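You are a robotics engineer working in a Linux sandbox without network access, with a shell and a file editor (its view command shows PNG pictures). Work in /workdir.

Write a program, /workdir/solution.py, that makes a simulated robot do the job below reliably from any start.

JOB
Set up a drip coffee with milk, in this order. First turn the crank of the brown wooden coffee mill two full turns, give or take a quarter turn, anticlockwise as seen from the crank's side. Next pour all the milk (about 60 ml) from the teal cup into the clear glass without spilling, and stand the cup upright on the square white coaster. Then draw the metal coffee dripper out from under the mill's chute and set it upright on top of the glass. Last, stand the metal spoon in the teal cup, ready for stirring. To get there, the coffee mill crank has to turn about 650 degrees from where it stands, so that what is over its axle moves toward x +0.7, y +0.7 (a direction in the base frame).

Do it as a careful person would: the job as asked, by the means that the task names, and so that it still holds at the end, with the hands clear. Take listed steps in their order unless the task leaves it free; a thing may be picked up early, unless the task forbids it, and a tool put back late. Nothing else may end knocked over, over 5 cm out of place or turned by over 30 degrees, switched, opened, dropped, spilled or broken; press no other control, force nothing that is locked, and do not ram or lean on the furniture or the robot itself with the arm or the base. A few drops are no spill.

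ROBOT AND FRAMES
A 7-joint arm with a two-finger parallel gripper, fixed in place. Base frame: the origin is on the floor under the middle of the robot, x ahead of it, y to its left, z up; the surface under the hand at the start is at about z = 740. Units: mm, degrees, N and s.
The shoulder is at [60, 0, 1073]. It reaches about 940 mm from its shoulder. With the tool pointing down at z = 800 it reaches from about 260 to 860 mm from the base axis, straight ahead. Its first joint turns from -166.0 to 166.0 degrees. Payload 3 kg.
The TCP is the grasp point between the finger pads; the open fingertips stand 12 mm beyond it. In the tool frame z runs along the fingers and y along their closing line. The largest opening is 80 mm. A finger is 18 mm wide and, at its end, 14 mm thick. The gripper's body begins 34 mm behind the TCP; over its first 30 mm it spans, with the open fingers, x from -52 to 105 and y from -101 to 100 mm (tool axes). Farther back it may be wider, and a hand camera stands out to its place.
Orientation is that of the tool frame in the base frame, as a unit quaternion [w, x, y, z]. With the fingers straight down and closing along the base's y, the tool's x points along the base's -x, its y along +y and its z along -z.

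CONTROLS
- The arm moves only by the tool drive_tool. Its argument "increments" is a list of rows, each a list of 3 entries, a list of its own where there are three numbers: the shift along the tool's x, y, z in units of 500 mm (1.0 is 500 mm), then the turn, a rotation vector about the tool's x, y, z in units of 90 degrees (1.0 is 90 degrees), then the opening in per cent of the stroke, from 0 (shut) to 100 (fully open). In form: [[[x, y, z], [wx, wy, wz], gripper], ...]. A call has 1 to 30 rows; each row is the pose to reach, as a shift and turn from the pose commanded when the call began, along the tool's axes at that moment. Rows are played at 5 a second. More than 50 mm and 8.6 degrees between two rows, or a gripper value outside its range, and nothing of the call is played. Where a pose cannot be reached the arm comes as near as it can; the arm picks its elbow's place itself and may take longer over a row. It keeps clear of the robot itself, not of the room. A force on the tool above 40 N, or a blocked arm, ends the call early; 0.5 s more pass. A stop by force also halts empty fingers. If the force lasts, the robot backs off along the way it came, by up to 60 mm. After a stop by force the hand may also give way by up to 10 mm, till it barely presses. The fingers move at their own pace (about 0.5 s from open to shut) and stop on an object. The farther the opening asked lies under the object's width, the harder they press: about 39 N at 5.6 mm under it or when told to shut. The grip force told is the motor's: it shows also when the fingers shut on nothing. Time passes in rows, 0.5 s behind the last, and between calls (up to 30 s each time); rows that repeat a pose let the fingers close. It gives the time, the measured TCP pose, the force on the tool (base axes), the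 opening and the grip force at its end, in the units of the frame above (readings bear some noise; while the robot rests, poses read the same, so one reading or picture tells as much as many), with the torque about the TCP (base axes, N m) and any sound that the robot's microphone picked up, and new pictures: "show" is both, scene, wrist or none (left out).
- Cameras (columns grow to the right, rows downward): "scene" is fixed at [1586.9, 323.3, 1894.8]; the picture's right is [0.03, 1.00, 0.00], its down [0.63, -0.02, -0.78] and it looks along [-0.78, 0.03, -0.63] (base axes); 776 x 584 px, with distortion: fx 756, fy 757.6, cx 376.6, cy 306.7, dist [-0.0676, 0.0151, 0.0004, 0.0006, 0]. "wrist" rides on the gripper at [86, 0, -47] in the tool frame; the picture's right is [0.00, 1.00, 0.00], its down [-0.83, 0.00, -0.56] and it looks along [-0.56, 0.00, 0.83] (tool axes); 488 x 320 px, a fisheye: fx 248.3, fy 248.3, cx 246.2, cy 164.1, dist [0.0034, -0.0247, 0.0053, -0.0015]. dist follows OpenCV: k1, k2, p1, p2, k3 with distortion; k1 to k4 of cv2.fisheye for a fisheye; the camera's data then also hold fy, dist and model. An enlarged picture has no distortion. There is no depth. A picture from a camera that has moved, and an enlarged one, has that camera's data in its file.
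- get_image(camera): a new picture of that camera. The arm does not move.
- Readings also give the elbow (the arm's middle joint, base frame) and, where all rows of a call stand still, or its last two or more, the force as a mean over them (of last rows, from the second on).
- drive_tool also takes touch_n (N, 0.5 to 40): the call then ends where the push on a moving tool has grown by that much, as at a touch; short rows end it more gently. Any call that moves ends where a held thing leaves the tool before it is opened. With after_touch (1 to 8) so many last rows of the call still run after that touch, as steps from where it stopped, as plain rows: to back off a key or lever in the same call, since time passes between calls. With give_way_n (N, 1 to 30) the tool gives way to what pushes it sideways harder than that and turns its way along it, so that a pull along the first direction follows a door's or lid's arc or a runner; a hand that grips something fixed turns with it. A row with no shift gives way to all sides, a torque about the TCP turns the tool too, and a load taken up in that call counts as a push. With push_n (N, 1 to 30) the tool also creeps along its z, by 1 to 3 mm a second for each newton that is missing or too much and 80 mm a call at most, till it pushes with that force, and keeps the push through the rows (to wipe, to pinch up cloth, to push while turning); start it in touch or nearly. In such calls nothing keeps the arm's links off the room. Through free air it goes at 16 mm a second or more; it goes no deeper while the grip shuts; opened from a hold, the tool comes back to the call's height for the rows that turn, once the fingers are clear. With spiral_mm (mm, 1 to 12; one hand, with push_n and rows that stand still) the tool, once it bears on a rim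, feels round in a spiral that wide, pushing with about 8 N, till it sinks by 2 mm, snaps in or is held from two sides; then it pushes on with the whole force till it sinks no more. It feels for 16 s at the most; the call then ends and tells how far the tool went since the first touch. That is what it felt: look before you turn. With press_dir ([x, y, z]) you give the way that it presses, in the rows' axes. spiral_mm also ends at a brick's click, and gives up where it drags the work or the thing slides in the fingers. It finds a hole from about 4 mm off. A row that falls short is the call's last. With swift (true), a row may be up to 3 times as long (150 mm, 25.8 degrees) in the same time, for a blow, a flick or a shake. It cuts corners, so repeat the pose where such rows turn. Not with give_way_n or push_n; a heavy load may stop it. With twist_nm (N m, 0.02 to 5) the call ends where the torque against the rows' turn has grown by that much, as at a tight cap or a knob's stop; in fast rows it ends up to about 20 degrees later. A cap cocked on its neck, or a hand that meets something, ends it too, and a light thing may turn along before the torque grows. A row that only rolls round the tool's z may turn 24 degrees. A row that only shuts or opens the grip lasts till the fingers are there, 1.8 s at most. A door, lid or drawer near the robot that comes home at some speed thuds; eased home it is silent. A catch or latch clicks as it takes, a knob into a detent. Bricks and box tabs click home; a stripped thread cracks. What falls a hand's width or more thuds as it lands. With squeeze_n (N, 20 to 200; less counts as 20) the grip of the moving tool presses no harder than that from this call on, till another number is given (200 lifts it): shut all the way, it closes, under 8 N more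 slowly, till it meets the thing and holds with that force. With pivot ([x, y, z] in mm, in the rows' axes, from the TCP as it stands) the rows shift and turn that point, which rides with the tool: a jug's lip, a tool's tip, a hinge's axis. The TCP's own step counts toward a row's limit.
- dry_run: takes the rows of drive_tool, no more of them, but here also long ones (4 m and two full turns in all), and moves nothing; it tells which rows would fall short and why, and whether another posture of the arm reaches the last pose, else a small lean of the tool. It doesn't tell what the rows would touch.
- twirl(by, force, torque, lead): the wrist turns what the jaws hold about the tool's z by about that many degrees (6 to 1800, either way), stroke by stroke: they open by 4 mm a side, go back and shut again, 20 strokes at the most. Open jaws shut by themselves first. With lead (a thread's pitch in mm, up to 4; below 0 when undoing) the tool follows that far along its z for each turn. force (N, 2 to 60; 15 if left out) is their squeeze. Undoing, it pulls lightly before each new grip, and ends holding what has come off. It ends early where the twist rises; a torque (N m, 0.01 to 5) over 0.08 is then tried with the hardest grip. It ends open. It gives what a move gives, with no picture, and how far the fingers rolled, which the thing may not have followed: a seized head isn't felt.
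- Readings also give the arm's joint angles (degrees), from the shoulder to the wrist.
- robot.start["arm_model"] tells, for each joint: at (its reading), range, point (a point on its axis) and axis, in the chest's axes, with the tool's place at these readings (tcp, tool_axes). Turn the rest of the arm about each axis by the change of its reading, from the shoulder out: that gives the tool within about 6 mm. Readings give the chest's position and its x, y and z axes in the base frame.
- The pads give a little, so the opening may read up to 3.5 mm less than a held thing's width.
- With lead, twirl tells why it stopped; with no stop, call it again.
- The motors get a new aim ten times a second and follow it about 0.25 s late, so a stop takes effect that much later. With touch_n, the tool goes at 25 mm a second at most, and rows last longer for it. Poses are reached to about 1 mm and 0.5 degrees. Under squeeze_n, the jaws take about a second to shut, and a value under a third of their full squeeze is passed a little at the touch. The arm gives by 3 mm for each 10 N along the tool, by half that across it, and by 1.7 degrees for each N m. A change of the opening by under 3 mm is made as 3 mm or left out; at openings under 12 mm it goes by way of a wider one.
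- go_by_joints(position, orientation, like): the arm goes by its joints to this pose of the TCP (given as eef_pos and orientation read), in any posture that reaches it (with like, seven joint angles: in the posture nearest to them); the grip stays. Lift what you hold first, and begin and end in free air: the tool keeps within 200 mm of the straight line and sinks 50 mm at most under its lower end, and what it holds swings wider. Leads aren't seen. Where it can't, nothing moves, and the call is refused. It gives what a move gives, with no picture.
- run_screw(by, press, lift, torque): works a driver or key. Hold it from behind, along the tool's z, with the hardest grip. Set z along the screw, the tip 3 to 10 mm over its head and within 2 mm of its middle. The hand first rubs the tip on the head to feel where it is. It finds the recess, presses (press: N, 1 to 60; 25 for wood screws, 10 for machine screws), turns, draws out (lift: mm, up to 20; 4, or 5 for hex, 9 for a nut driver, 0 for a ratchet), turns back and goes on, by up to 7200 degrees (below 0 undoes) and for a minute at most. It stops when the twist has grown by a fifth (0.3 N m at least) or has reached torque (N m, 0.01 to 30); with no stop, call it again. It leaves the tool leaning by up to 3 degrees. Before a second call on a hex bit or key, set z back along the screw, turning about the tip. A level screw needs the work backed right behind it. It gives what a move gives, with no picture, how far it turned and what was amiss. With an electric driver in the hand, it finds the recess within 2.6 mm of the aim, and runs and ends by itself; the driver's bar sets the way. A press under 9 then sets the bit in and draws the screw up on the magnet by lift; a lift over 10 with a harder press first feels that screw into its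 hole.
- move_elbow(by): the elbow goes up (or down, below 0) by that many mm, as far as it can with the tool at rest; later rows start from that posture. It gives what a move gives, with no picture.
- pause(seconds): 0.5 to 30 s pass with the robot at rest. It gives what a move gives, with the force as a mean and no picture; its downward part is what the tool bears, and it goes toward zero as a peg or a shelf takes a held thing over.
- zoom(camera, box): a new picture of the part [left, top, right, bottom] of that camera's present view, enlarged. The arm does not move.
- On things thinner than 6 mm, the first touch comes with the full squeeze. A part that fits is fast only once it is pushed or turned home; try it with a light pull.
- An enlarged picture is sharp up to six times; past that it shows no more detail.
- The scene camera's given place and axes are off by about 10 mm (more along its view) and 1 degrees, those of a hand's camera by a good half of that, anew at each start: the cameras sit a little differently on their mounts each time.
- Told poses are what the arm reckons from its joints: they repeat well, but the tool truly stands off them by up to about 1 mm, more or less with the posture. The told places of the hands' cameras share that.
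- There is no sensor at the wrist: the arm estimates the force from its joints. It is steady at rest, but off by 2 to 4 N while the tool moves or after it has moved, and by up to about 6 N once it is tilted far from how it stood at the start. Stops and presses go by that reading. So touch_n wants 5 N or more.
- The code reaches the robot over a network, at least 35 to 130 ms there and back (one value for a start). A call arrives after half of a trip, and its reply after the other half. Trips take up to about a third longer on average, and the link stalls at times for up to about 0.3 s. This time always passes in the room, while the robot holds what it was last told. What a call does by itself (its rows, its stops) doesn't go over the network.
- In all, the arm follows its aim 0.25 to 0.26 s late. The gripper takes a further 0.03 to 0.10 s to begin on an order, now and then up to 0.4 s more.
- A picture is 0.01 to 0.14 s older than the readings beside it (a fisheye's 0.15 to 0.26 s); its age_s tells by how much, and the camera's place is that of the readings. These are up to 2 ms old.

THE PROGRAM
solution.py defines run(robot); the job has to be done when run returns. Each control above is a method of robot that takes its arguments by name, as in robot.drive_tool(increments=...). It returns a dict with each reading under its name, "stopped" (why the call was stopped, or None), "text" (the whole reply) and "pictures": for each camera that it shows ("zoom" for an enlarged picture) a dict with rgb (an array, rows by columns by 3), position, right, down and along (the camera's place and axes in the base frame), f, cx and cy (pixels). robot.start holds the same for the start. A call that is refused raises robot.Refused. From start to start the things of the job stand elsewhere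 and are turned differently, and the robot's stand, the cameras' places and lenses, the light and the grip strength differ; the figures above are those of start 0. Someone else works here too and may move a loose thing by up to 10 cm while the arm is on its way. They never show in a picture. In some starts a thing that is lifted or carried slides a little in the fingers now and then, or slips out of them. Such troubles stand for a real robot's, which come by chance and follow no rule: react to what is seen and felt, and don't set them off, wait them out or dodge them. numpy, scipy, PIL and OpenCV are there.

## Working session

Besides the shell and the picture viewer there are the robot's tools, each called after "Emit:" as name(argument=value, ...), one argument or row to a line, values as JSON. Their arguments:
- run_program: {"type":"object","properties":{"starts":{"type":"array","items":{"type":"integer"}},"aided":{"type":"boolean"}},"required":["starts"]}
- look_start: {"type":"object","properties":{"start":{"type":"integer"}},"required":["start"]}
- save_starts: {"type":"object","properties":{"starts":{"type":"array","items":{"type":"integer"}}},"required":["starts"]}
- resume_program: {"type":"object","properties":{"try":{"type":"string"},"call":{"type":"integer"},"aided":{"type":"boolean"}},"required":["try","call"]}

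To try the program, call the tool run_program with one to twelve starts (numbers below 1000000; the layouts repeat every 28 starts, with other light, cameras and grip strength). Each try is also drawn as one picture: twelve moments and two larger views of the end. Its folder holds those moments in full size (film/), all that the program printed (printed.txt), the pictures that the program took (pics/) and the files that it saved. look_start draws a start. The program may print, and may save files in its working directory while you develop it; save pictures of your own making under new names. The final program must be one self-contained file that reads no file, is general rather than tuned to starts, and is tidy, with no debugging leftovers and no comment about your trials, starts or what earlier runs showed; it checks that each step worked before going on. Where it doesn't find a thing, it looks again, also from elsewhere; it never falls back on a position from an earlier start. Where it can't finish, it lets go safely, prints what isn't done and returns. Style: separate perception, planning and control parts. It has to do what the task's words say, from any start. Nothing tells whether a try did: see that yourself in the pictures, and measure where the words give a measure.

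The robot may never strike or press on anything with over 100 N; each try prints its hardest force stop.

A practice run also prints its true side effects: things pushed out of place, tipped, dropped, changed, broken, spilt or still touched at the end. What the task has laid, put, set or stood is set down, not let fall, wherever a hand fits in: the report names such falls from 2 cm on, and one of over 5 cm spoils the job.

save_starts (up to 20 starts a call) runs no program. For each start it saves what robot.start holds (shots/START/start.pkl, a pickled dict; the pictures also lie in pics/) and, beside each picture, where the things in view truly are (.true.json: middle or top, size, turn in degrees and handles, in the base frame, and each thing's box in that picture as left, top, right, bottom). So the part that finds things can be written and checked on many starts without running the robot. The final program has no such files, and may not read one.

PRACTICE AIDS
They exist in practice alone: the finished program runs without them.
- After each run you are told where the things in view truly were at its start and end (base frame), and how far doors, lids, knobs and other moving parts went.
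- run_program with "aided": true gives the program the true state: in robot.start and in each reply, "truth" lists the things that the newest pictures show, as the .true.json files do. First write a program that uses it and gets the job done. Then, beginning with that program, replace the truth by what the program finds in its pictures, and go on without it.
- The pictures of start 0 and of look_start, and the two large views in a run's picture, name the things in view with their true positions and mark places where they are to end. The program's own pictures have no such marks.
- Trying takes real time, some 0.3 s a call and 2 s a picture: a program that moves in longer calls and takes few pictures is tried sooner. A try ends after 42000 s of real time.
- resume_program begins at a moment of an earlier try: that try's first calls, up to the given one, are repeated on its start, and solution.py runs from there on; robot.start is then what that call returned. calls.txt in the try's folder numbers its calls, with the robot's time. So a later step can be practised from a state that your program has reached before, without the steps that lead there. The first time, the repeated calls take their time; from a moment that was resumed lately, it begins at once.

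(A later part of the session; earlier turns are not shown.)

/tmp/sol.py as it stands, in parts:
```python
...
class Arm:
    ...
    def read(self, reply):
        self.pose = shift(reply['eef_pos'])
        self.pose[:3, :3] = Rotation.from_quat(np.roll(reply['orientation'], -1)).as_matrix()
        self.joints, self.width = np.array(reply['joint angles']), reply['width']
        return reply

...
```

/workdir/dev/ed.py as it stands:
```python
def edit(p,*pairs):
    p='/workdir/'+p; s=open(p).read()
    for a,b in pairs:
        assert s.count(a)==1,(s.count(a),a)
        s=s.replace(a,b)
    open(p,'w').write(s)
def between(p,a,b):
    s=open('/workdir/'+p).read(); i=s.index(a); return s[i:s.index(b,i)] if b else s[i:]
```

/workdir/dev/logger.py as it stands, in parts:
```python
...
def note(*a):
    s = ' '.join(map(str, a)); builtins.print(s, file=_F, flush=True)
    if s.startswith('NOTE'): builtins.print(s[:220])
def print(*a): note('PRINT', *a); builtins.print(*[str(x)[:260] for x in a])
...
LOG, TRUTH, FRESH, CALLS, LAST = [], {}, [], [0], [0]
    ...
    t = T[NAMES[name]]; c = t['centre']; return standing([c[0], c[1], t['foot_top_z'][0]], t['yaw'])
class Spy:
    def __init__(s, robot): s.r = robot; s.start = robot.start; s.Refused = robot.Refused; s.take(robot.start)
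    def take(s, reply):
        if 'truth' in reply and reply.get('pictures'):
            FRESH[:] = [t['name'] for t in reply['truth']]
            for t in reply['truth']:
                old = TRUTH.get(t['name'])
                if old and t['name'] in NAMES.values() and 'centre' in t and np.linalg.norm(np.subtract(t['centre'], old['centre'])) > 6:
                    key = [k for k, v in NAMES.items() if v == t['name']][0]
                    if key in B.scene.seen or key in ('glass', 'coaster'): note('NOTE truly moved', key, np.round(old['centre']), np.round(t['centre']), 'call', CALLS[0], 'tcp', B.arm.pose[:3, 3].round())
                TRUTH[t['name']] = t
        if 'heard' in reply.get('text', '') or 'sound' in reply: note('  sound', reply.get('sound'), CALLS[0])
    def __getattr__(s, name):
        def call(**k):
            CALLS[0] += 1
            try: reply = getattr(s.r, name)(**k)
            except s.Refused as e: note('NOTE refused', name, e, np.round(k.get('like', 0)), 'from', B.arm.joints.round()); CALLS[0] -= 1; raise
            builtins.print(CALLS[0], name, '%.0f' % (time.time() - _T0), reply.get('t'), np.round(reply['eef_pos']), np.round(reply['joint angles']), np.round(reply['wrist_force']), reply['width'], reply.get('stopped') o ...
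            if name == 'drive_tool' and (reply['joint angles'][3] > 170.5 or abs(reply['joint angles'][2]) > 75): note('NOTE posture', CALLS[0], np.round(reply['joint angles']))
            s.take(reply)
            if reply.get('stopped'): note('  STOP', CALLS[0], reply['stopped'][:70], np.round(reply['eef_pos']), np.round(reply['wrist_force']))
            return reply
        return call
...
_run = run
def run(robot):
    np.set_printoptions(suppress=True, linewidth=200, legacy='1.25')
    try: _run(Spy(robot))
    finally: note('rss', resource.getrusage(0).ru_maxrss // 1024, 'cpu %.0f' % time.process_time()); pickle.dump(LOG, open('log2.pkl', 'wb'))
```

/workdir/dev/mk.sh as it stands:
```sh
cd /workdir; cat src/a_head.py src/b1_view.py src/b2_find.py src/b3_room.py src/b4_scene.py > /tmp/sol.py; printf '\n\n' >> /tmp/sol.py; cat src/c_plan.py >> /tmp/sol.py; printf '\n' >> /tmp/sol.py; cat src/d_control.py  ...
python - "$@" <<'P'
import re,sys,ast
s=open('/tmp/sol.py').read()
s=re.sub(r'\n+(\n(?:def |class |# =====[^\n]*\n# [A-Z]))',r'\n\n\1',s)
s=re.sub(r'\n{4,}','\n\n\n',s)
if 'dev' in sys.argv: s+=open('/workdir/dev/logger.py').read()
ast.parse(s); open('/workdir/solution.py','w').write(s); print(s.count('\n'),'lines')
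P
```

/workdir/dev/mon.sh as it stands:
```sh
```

```bash
cd /workdir && cat src/b1_view.py src/b2_find.py src/b3_room.py; ls dev; ls runs 2>/dev/null | tail; ls
```

```text
# ======================================================================================
# Perception
# ======================================================================================

class View:
    """A picture of the wrist camera, as logarithms of its colours, with the hand blanked out."""

    def __init__(self, picture, tool, opening, mount):
        self.rgb, self.tool = picture['rgb'], tool
        self.lens = np.float32(picture['dist']) if picture.get('model') == 'fisheye' else None
        self.focal = np.float32([picture['f'], picture.get('fy', picture['f'])])
        self.centre = np.float32([picture['cx'], picture['cy']])
        told = shift(picture['position'])
        told[:3, :3] = Rotation.from_matrix(np.c_[picture['right'], picture['down'], picture['along']]).as_matrix()
        self.in_tool = inverse(tool) @ told
        self.remount(mount)
        self.logs = np.log(np.float32(self.rgb) + 10)
        self.open = np.ones(self.rgb.shape[:2], np.uint8)
        self.blurred = {}
        if self.lens is not None:
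            rows, columns = np.indices(self.open.shape)
            self.open[np.hypot(columns - self.centre[0], rows - self.centre[1]) > 1.02 * self.focal[0]] = 0
        for ball in moved(tool, hand_balls(opening)[:FINGER_BALLS]):
            self.blank(ball[None] + [0, 0, 0, 1.5])

    def remount(self, mount):
        """The mount is how the camera truly sits, against where it is told to be, in the tool frame."""
        self.pose = self.tool @ mount @ self.in_tool
        self.eye, self.from_base = self.pose[:3, 3], np.float32(inverse(self.pose))

    def blank(self, spheres):
        """Take no notice of the part of the picture that the balls span."""
        shells = spheres[:, None, :3] + spheres[:, None, 3:] * heading(np.arange(0, 360, 30)) @ self.pose[:3, :3].T
        pixels = self.project(shells).reshape(-1, 2).clip(-2000, 2000)
        cv2.fillConvexPoly(self.open, cv2.convexHull(np.int32(pixels)), 0)

    def project(self, points):
        local = carry(self.from_base, np.float32(points))
        x, y, z = local[..., 0], local[..., 1], np.maximum(local[..., 2], 1e-3)
        if self.lens is None:
            scale = 1 / z
        else:
            off = np.sqrt(x * x + y * y) + 1e-6
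            angle = np.arctan(off / z)
            scale = angle * np.polyval([*self.lens[::-1], np.float32(1)], angle * angle) / off
        return np.stack([x * scale * self.focal[0] + self.centre[0], y * scale * self.focal[1] + self.centre[1]], -1)

    def rays(self, pixels):
        """Directions in the camera's own frame."""
        flat = (np.reshape(pixels, (-1, 2)) - self.centre) / self.focal
        if self.lens is not None:
            flat = cv2.fisheye.undistortPoints(flat[None], np.eye(3), np.float64(self.lens))[0]
        return unit(np.c_[flat, np.ones(len(flat))])

    def colours(self, points, blur):
        """Colours at rows of points, blurred by so many mm; not a number where the picture shows none."""
        pixels = blur * self.focal[0] / np.linalg.norm(points[0, 0] - self.eye)
        sigma = 0.5 * 1.4 ** max(0, round(np.log(2 * pixels + 1e-3) / np.log(1.4)))
        if sigma not in self.blurred:
            self.blurred[sigma] = np.where(self.open[..., None], cv2.GaussianBlur(self.logs, None, sigma), np.float32(np.nan))
        return cv2.remap(self.blurred[sigma], self.project(points), None, cv2.INTER_LINEAR, borderValue=[np.nan] * 3)


def calibrate(views):
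    """The camera's mount, from features that several views share: their rays have to meet."""
    sift = cv2.SIFT_create(contrastThreshold=0.02, enable_precise_upscale=True)
    features = []
    for view in views:
        spots, marks = sift.detectAndCompute(cv2.cvtColor(view.rgb, cv2.COLOR_RGB2GRAY), view.open)
        features.append((view.rays([spot.pt for spot in spots]), marks))
    pairs, rays = [], []
    for i, j in combinations(range(len(views)), 2):
        if np.linalg.norm(views[i].eye - views[j].eye) > 20:
            for best, second in cv2.BFMatcher().knnMatch(features[i][1], features[j][1], k=2):
                if best.distance < 0.8 * second.distance:
                    pairs.append((i, j))
                    rays.append((features[i][0][best.queryIdx], features[j][0][best.trainIdx]))
    pairs, rays = np.array(pairs), np.array(rays)

    def mount(error):
        return shift(CAMERA_PLACE + error[:3]) @ turn(error[3:]) @ shift(-CAMERA_PLACE)

    def misses(error):
        poses = np.array([view.tool @ mount(error) @ view.in_tool for view in views])[pairs]
        sights = np.einsum('nkij,nkj->nki', poses[..., :3, :3], rays)
        planes = np.cross(unit(poses[:, 1, :3, 3] - poses[:, 0, :3, 3])[:, None], sights)
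        return 400 * (planes[:, 0] * sights[:, 1]).sum(1) / np.sqrt((planes ** 2).sum((1, 2)))

    # The features of one view share the arm's own small errors, so they count as a few measurements only.
    error, spread = np.zeros(6), np.repeat([7, 0.6], 3)
    likely = np.abs(misses(error)) < 16
    doubt = 0.3 * np.sqrt(likely.sum() / (10 * len(views))) / spread

    def residuals(error, scale):
        miss = misses(error)[likely] / scale
        return np.r_[scale * np.sign(miss) * np.sqrt(np.log1p(miss ** 2)), error * doubt]
    for scale in (3, 1, 0.4):
        error = least_squares(residuals, error, x_scale=spread, args=(scale,)).x
    if (np.abs(misses(error)) < 1).sum() < 60:
        raise Trouble('the pictures share too few features to find how the camera sits')
    return mount(error)

# A thing is recognised by marks.  A mark is two points in the thing's frame and a weighting of
# the colours; it agrees with a picture if the first point has more of that than the second.
TEAL, GREY, BRASS = np.array([-2, 2, 0]), np.array([-2.8, 0, 2.8]), np.array([0, 3.3, -3.3])
PALE, DARK = np.array([0, 0, 2.5]), np.array([-1.4, -0.7, 0])


def ring(radius, z, count=32):
    """Points on an edge, and the way outward at each."""
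    outward = heading(np.arange(count) * 360 / count)
    return outward * radius + Z * z, outward


def outline(box, eye, rounding=0, spacing=12):
    """The level edges that bound a box as an eye above sees it."""
    (x0, y0, low), (x1, y1, high) = np.add(box.low, rounding), np.subtract(box.high, rounding)
    corners = np.array([[x0, y0, 0], [x1, y0, 0], [x1, y1, 0], [x0, y1, 0], [x0, y0, 0]], float)
    points, outward = [], []
    for start, end in zip(corners, corners[1:]):
        line = np.linspace(start, end, int(np.linalg.norm(end - start) / spacing) + 2)[1:-1]
        line += Z * (low if np.cross(end - start, Z) @ (eye - start) > 0 else high)
        outward.append(unit(np.cross(end - start, eye - line)))
        points.append(line + rounding * outward[-1])
    return np.vstack(points), np.vstack(outward)


def rod(start, end, radius, eye, count=5):
    """The two edges that a rod shows to an eye."""
    axis = np.linspace(start, end, count)
    aside = unit(np.cross(np.subtract(end, start), eye - axis))
    return np.vstack([axis + radius * aside, axis - radius * aside]), np.vstack([aside, -aside])


def across(edge, first, second, colour):
    points, outward = edge
    return np.hstack([points + first * outward, points + second * outward, np.tile(colour, (len(points), 1))])


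def marks_of(name, gap, eye):
    """The gap is how far a mark's points lie from their edge: wide to search, narrow to measure."""
    def edge(line, colour, depth=10):
        return across(line, -min(gap, depth), gap, colour)

    def ridge(line, colour, width):
        return np.vstack([across(line, 0, side * (width / 2 + gap), colour) for side in (-1, 1)])

    if name == 'cup':
        parts = [edge(ring(35.2, CUP.top, 48), TEAL, 2), across(ring(31.5, CUP.top, 16), -gap, min(gap, 2), DARK),
                 across(ring(20, CUP.top - 10, 16), 10, 30, TEAL)]
    elif name == 'glass':
        parts = [ridge(ring(34.3, GLASS.top), PALE, 2.5), ridge(ring(30, 3, 8), PALE, 2.5)]
    elif name == 'dripper':
        parts = [across(ring(29.6, DRIPPER.top), -gap, min(gap, 1.3), DARK), edge(ring(49, FLANGE.top), GREY)]
    elif name == 'coaster':
        parts = [edge(outline(COASTER, eye), PALE)]
    elif name == 'spoon':
        outward = heading(np.r_[-162:163:18])
        parts = [edge(rod([-74, 0, 9], [24, 0, 9], 4.8, 1e3 * Z, 9), GREY, 4), edge((np.tile([-80, 0, 9], (3, 1)), -X), GREY),
                 edge((outward * [24.3, 17, 0] + [55, 0, 9], outward), GREY)]
    elif name == 'hopper':
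        parts = [edge(ring(44.5, HOPPER.top), BRASS), across(ring(8, HOPPER.top - 25, 8), 25, 0, BRASS)]
    elif name == 'mill':
        parts = [marks_of('hopper', gap, eye), edge(rod(AXLE - 55 * X, AXLE - 72 * X, 4, eye), GREY, 4)]
        parts += [edge(outline(box, eye, rounding, 8), DARK) for box, rounding in ((MILL_BASE, 1), (MILL_HEAD, 5))]
    else:
        near, far = (np.array([x, 0, CRANK_RADIUS]) for x in (KNOB.high[0], KNOB.low[0]))
        end = np.linspace(-6, 6, 4)[:, None] * unit(np.cross(X, eye - far)) + far
        parts = [edge(rod(near - 6 * X, far + 4 * X, 9.5, eye, 6), DARK), across((end, -X), -gap - 3, gap + 3, DARK)]
    return np.vstack(parts)


def agreement(sightings, poses, blur):
    """How well the marks agree with their views, from -1 to 1, for each of many poses of the thing."""
    total, count = np.zeros(len(poses)), np.zeros(len(poses))
    for view, marks in sightings:
        for part in np.array_split(np.arange(len(poses)), len(poses) // 4000 + 1):
            colours = view.colours(carry(np.float32(poses[part]), np.float32(marks[:, :6]).reshape(-1, 3)), blur)
            response = np.tanh(np.einsum('pmc,mc->pm', colours[:, ::2] - colours[:, 1::2], np.float32(marks[:, 6:])))
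            total[part] += np.nansum(response, 1)
            count[part] += np.isfinite(response).sum(1)
    return total / np.maximum(count + 3, 0.4 * max(len(marks) for _, marks in sightings))


def unhidden(eye, points, things):
    """Which points the things, given as (name, pose), do not hide from the eye, or from each of many."""
    steps, sights = np.geomspace(5, 300, 22), (eye - points)[..., None, :]
    way, ahead = points[:, None] + unit(sights) * steps[:, None], steps < np.linalg.norm(sights, axis=-1)
    clear = np.ones(ahead.shape[:-1], bool)
    for name, pose in things:
        local = carry(inverse(pose), way)
        for solid in SOLIDS[name]:
            clear &= ~(ahead & (distance_to(solid, local) < -1.5)).any(-1)
    return clear


def sight(name, views, pose, gap, things=()):
    """Each view with the marks of a thing that it can show."""
    sightings = []
    for view in views:
        marks = marks_of(name, gap, carry(inverse(pose), view.eye))
        sightings.append((view, marks[unhidden(view.eye, carry(pose, (marks[:, :3] + marks[:, 3:6]) / 2), things)]))
    return [(view, marks) for view, marks in sightings if len(marks) > 3]


def refine(name, views, pose, nudges, things):
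    """Climb to the pose that agrees best; nudges(size) are the small moves allowed, in the thing's frame."""
    score = 0
    for gap, sizes in ((3, (2, 1)), (1.5, (1, 0.5, 0.25))):
        own = [(name, pose)] if name in ('mill', 'dripper') else []
        sightings = sight(name, views, pose, gap, things + own)
        if not sightings:
            return pose, 0
        for size in sizes:
            moves = np.array([np.eye(4), *nudges(size), *nudges(-size)])
            for _ in range(6):
                scores = agreement(sightings, pose @ moves, gap / 2)
                pose, score = pose @ moves[scores.argmax()], scores.max()
                if scores.argmax() == 0:
                    break
    return pose, score


def on_the_flat(turning):
    return lambda size: [shift(size * X), shift(size * Y)] + [turn(Z, size)] * turning


def search(name, views, poses, nudges, things, tries=4):
    """The best of many poses, refined, and its agreement."""
    marks = marks_of(name, 4, 1e3 * Z)
    for some, kept in ((marks[::3], len(poses) // 30 + 200), (marks, 200)):
        poses = poses[np.argsort(-agreement([(view, some) for view in views], poses, 2))[:kept]]
    found = []
    while len(poses) and len(found) < tries:
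        found.append(refine(name, views, poses[0], nudges, things))
        length, angle = apart(poses, poses[0])
        poses = poses[(length > 12) | (angle > 15)]
    return max(found, key=lambda fit: fit[1])

def wood_like(colours, wood):
    """Whether colours could be the table's, in light or shade."""
    off = colours - wood
    return (np.abs(np.diff(off, axis=-1)).max(-1) < 0.14) & (off[..., 1] > -0.7) & (off[..., 1] < 0.4)


def plane_sweep(view, others, wood):
    """For every second pixel: the point at which the other views match it best, and if it is wood."""
    rows, columns = np.indices(view.open.shape)[:, ::2, ::2]
    sights = np.float32(view.rays(np.stack([columns, rows], -1)) @ view.pose[:3, :3].T).reshape(*rows.shape, 3)
    slopes = sights / np.maximum(-sights[..., 2:], 0.15)
    own = view.colours(view.eye + 400 * sights, 1.5)
    usable = np.isfinite(own[..., 0]) & (sights[..., 2] < -0.15)
    own = np.nan_to_num(own, nan=4)
    guide = own - own.mean(-1, keepdims=True) * 0.6
    offsets = list(product(range(-4, 5, 2), repeat=2))
    kin = [np.exp(-np.abs(np.roll(guide, offset, (0, 1)) - guide).sum(-1) / 0.15) for offset in offsets]
    depths = np.r_[view.eye[2], 1 / np.linspace(1 / (view.eye[2] - TABLE), 1 / 150, 72)]
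    costs = []
    for depth in depths:
        misfits = []
        for other in others:
            off = other.colours(np.float32(view.eye + slopes * depth), 1.5) - own
            unseen = np.isnan(off[..., 0])
            off[unseen] = 0
            misfit = np.abs(off - 0.7 * cv2.blur(off.mean(-1), (7, 7))[..., None]).sum(-1)
            misfits.append(cv2.blur(np.where(unseen, np.float32(0.5), np.minimum(misfit, 0.7)), (3, 3)))
        cost = np.tensordot(np.float32([0.4, 0.4, 0.2]), np.sort(misfits, 0)[:3], 1)
        costs.append(sum(weight * np.roll(cost, offset, (0, 1)) for weight, offset in zip(kin, offsets)) / sum(kin))
    costs, wooden = np.array(costs), wood_like(own, wood)
    costs[:2] -= 0.03       # floor and table are likelier than anything between
    costs[1] -= 0.1 * wooden
    depth = np.where(usable & (costs.min(0) < 0.4), depths[costs.argmin(0)], np.nan)
    return np.dstack([view.eye + slopes * depth[..., None], wooden])


def surface_points(views, wood):
    """Points from the table up on which more views agree than see past them, and which are wood."""
    clouds = []
    for view in views:
        middle = view.eye + 450 * view.pose[:3, 2]
        alike = sorted(views, key=lambda other: np.linalg.norm(other.eye + 450 * other.pose[:3, 2] - middle))
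        clouds.append(plane_sweep(view, alike[1:7], wood))
    points = np.concatenate([cloud[cloud[..., 2] > TABLE - 1] for cloud in clouds])
    agree, differ = np.zeros((2, len(points)))
    for view, cloud in zip(views, clouds):
        column, row = np.int32(np.round(view.project(points[:, :3]).clip(-9, 9999) / 2)).T
        inside = (column >= 0) & (column < cloud.shape[1]) & (row >= 0) & (row < cloud.shape[0])
        beyond = np.where(inside, points[:, 2] - cloud[row * inside, column * inside, 2], np.nan)
        agree += np.abs(beyond) < 10
        differ += beyond > 30
    points = points[(agree >= 2) & (agree > differ + 1)]
    return points[:, :3], points[:, 3] > 0


class Room:
    """Maps of the bare table and of what else stands about."""
    CELL, SIZE = 6.0, np.array([220, 220, 85])

    def __init__(self, middle, points, wooden):
        self.corner = np.float32([*(middle[:2] - self.CELL * self.SIZE[:2] / 2), TABLE])
        inside = (np.abs(points[:, :2] - middle[:2]) < self.CELL * (self.SIZE[:2] / 2 - 1)).all(1)
        self.points, wooden = points[inside], wooden[inside]
        wood = self.tally(self.points[wooden & (self.points[:, 2] < TABLE + 3)])
        other = self.tally(self.points[~wooden & (self.points[:, 2] < TABLE + 15)])
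        patches, _ = ndimage.label(ndimage.binary_opening(ndimage.binary_closing(wood > other / 4), iterations=2))
        self.bare = patches == 1 + np.bincount(patches.ravel(), minlength=2)[1:].argmax()
        self.near_table = ndimage.distance_transform_edt(~self.bare) * self.CELL < 60
        self.flat_things = self.near_table & ndimage.binary_dilation(other > wood / 2)
        self.gaps = self.footings = None

    def cells(self, points):
        cells = np.int32((points - self.corner) / self.CELL + 0.5).clip(0, self.SIZE - 1)
        return cells[..., 0], cells[..., 1], cells[..., 2]

    def tally(self, points):
        counts = np.zeros(self.SIZE[:2])
        np.add.at(counts, self.cells(points)[:2], 1)
        return counts

    def leave_out(self, things):
        """The things of the job, given as (name, pose), have shapes of their own and are no clutter."""
        points = self.points[self.points[:, 2] > TABLE + 8]
        ground = self.corner + self.CELL * np.moveaxis(np.indices((*self.SIZE[:2], 1)), 0, -1)[:, :, 0]
        for name, pose in things:
            for solid in SOLIDS[name]:
                local = carry(inverse(pose), points)
                points = points[np.minimum(distance_to(solid, local), distance_to(solid, local - 20 * Z)) > 16]
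                self.bare |= distance_to(solid, carry(inverse(pose), ground)) < 14
        counts = np.zeros(self.SIZE, np.float32)
        np.add.at(counts, self.cells(points), 1)
        sure = (counts > 0) & (ndimage.uniform_filter(counts, 3) * 27 > 5.5)
        clumps = sure * ndimage.label(ndimage.maximum_filter(sure, 5))[0]
        sure &= np.bincount(clumps.ravel())[clumps] > 60
        # The camera sees little of what rises behind a tall thing, so that is taken as filled.
        tall = self.corner + self.CELL * np.argwhere(sure)
        tall = tall[tall[:, 2] > TABLE + 140]
        for step in range(30, 200, 15):
            sure[self.cells(tall + step * (unit(tall * [1, 1, 0]) + 1.3 * Z))] = True
        filled = np.logical_or.accumulate(sure[..., ::-1], axis=2)[..., ::-1]
        filled[0, 0, 0] = True
        self.gaps = np.float32(ndimage.distance_transform_edt(~filled) * self.CELL)
        self.footings = ndimage.distance_transform_edt(ndimage.binary_closing(self.bare) & ~filled[..., 0]) * self.CELL

    def gap(self, points):
        """Distance to the clutter."""
        return self.gaps[self.cells(points)]

    def footing(self, points):
        """Distance to the nearest place that is not bare table."""
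        return self.footings[self.cells(points)[:2]]

C.npy
aided.py
cache
cam0.py
crank_search.py
cs2.py
cs3.py
cs4.py
ed.py
explore1.py
explore2.py
explore3.py
geo1.py
geo2.py
geo3.py
geo4.py
geo5.py
k1.py
lib0.py
lib1.py
logger.py
mk.sh
mk_aided.sh
mon.sh
mont.py
mont2.py
nulltest.py
p2.py
plantest.py
pt.py
rm.py
rp.py
t1.py
t10.py
t11.py
t12.py
t13.py
t14.py
t15.py
t16.py
t17.py
t18.py
t19.py
t2.py
t20.py
t21.py
t22.py
t23.py
t24.py
t25.py
t26.py
t27.py
t28.py
t3.py
t4.py
t5.py
t6.py
t7.py
t8.py
t9.py
t_crank.py
tab2.py
tab3.py
truthscene.py
017_start1
018_start1
019_start0
019_start1
019_start10
019_start20
019_start22
019_start4
019_start5
019_start7
dev
pics
runs
shots
solution.py
src
start0
tab.py
```

```bash
cd /workdir && python - <<'P'
exec(open('dev/ed.py').read())
edit('dev/logger.py',
("            builtins.print(CALLS[0], name,", "            if 'eef_pos' in reply: builtins.print(CALLS[0], name,"),
("            CALLS[0] += 1\n", "            CALLS[0] += 1\n            if CALLS[0] > LIMIT: raise Enough\n"),
("class Spy:", "LIMIT = 75\nclass Enough(Exception): pass\nclass Spy:"),
("    try: _run(Spy(robot))\n", "    try: _run(Spy(robot))\n    except Enough: pass\n    except Exception:\n        import traceback; note(traceback.format_exc()); builtins.print('CRASH', traceback.format_exc()[-300:])\n"))
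P
sh dev/mk.sh dev; cat dev/mon.sh; pgrep -f mon.sh; rm -rf 017_start1 018_start1 019_start*; ls runs | tail -5
```

```text
1743 lines
019_start20
019_start22
019_start4
019_start5
019_start7
```

Emit:
run_program(
  starts=[1],
  aided=true,
)

```text
start 1: the program ran to its end; ended at 163 s after 75 calls; force stops 0; side effects: grinder crank is still touched; picture: runs/020_start1/film.png
truly, at the start (base frame, mm): coffee mill crank middle [489.0, -205.0, 897.0], turned to 70.0 degrees (shut 0.0, open 360.0); tooth mug middle [235.0, -513.0, 790.0], turned -168.0 degrees; glass middle [280.0, -315.0, 788.0], turned 145.0 degrees; blank coaster middle [379.0, -530.0, 742.0], turned -80.0 degrees; coffee dripper middle [389.0, -233.0, 782.0], turned -135.0 degrees; spoon middle [106.0, -375.0, 745.0], turned -135.0 degrees; coffee mill hopper middle [400.0, -244.0, 930.0], turned to 0.0 degrees (shut 0.0, open 5.0); knitting machine needle ten middle [664.0, -117.0, 915.0], slid to -0.0 (shut 0.0, open 24.0); knitting machine crank middle [546.0, 48.0, 918.0], turned to 0.0 degrees (shut 0.0, open 360.0); knitting machine needle ring middle [651.0, -57.0, 897.0], turned to 0.0 degrees (shut 0.0, open 360.0); coffee mill middle [401.0, -246.0, 822.0], turned -135.0 degrees; knitting machine needle fourteen middle [711.0, -70.0, 915.0], slid to -0.0 (shut 0.0, open 24.0); knitting machine middle [683.0, -77.0, 852.0], turned 135.0 degrees; sugar pot lid middle [532.0, -274.0, 807.0], turned to -0.0 degrees (shut 0.0, open 100.0); sugar pot middle [530.0, -276.0, 771.0], turned 135.0 degrees; salt pot lid middle [603.0, -345.0, 807.0], turned to -0.0 degrees (shut 0.0, open 100.0)
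truly, at the end (base frame, mm): coffee mill crank middle [483.0, -197.0, 916.0], turned to 397.7 degrees (shut 0.0, open 360.0); tooth mug middle [235.0, -513.0, 790.0], turned -168.0 degrees; glass middle [280.0, -315.0, 788.0], turned 145.0 degrees; blank coaster middle [379.0, -530.0, 742.0], turned -80.0 degrees; coffee dripper middle [392.0, -233.0, 782.0], turned -137.0 degrees; spoon middle [106.0, -375.0, 745.0], turned -135.0 degrees; coffee mill hopper middle [403.0, -244.0, 930.0], turned to 0.0 degrees (shut 0.0, open 5.0); sugar pot lid middle [532.0, -274.0, 807.0], turned to -0.0 degrees (shut 0.0, open 100.0); coffee mill middle [404.0, -246.0, 822.0], turned -137.0 degrees; knitting machine needle ten middle [664.0, -117.0, 915.0], slid to -0.0 (shut 0.0, open 24.0); sugar pot middle [530.0, -276.0, 771.0], turned 135.0 degrees; knitting machine needle ring middle [651.0, -57.0, 897.0], turned to 0.0 degrees (shut 0.0, open 360.0); knitting machine middle [683.0, -77.0, 852.0], turned 135.0 degrees; salt pot lid middle [603.0, -345.0, 807.0], turned to -0.0 degrees (shut 0.0, open 100.0); knitting machine needle fourteen middle [711.0, -70.0, 915.0], slid to -0.0 (shut 0.0, open 24.0); knitting machine crank middle [546.0, 48.0, 918.0], turned to 0.0 degrees (shut 0.0, open 360.0)
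truly, parts that move: coffee mill crank turns from 0 (shut) to 360 (open) degrees: 70 at the start, 69.8 to 397.7 on the way, 397.7 at the end; coffee mill hopper turns from 0 (shut) to 5 (open) degrees: 0 at the start, 0 to 0 on the way, 0 at the end; knitting machine needle ten slides from 0 (shut) to 24 (open) mm: -0 at the start, -0 to -0 on the way, -0 at the end; knitting machine crank turns from 0 (shut) to 360 (open) degrees: 0 at the start, 0 to 0 on the way, 0 at the end; knitting machine needle ring turns from 0 (shut) to 360 (open) degrees: 0 at the start, 0 to 0 on the way, 0 at the end; knitting machine needle fourteen slides from 0 (shut) to 24 (open) mm: -0 at the start, -0 to -0 on the way, -0 at the end; sugar pot lid turns from 0 (shut) to 100 (open) degrees: -0 at the start, -0 to -0 on the way, -0 at the end; salt pot lid turns from 0 (shut) to 100 (open) degrees: -0 at the start, -0 to -0 on the way, -0 at the end
```

```bash
cd /workdir && cat runs/020_start1/dev.txt | cut -c1-220 | head -30; sed -i 's/^LIMIT = 75/LIMIT = 9999/' dev/logger.py && sh dev/mk.sh dev; (setsid nohup sh dev/mon.sh >/dev/null 2>&1 &)
```

```text
== survey call 0 pic 0 0s
   sketch True 18s ('mill', array([-0.7, -0.4,  0. ]), 135.0) ('cup', array([0.9, 2.5, 0. ]), 0) ('glass', array([-0.1, -0.2,  0. ]), 0)
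   sketch True 40s ('mill', array([-0.7, -0.2,  0. ]), 135.0) ('cup', array([-0.4,  1. ,  0. ]), 0) ('glass', array([-0.1, -0.2,  0. ]), 0)
   crank 11 67 true 70.0 score 0.53 mill 0.40 [-0.3  0.2  0. ] -0.8 pic 10
   survey True 72s ('mill', array([-0.3,  0.2,  0. ]), -0.8) ('cup', array([-0.4,  1. ,  0. ]), 0) ('glass', array([-0.1, -0.2,  0. ]), 0) ('dripper', array([-0.8, -0.1,  0. ]), 0) ('coaster', array([-0.1, -1. ,  0. ]), 
== grind call 33 pic 11 218s
   crank 3 68 true 70.0 score 0.51 mill 0.35 [1.  0.1 0. ] -0.2 pic 13
   plan take the knob cost 15.1 aim [-135.   58.] call 42
   crank 1 73 true 70.0 score 0.73 mill 0.14 [1.  0.1 0. ] -0.2 pic 14
   crank 6 70 true 70.0 score 0.64 mill 0.25 [1.  0.1 0. ] -0.2 pic 14
rss 551 cpu 147
1743 lines
```

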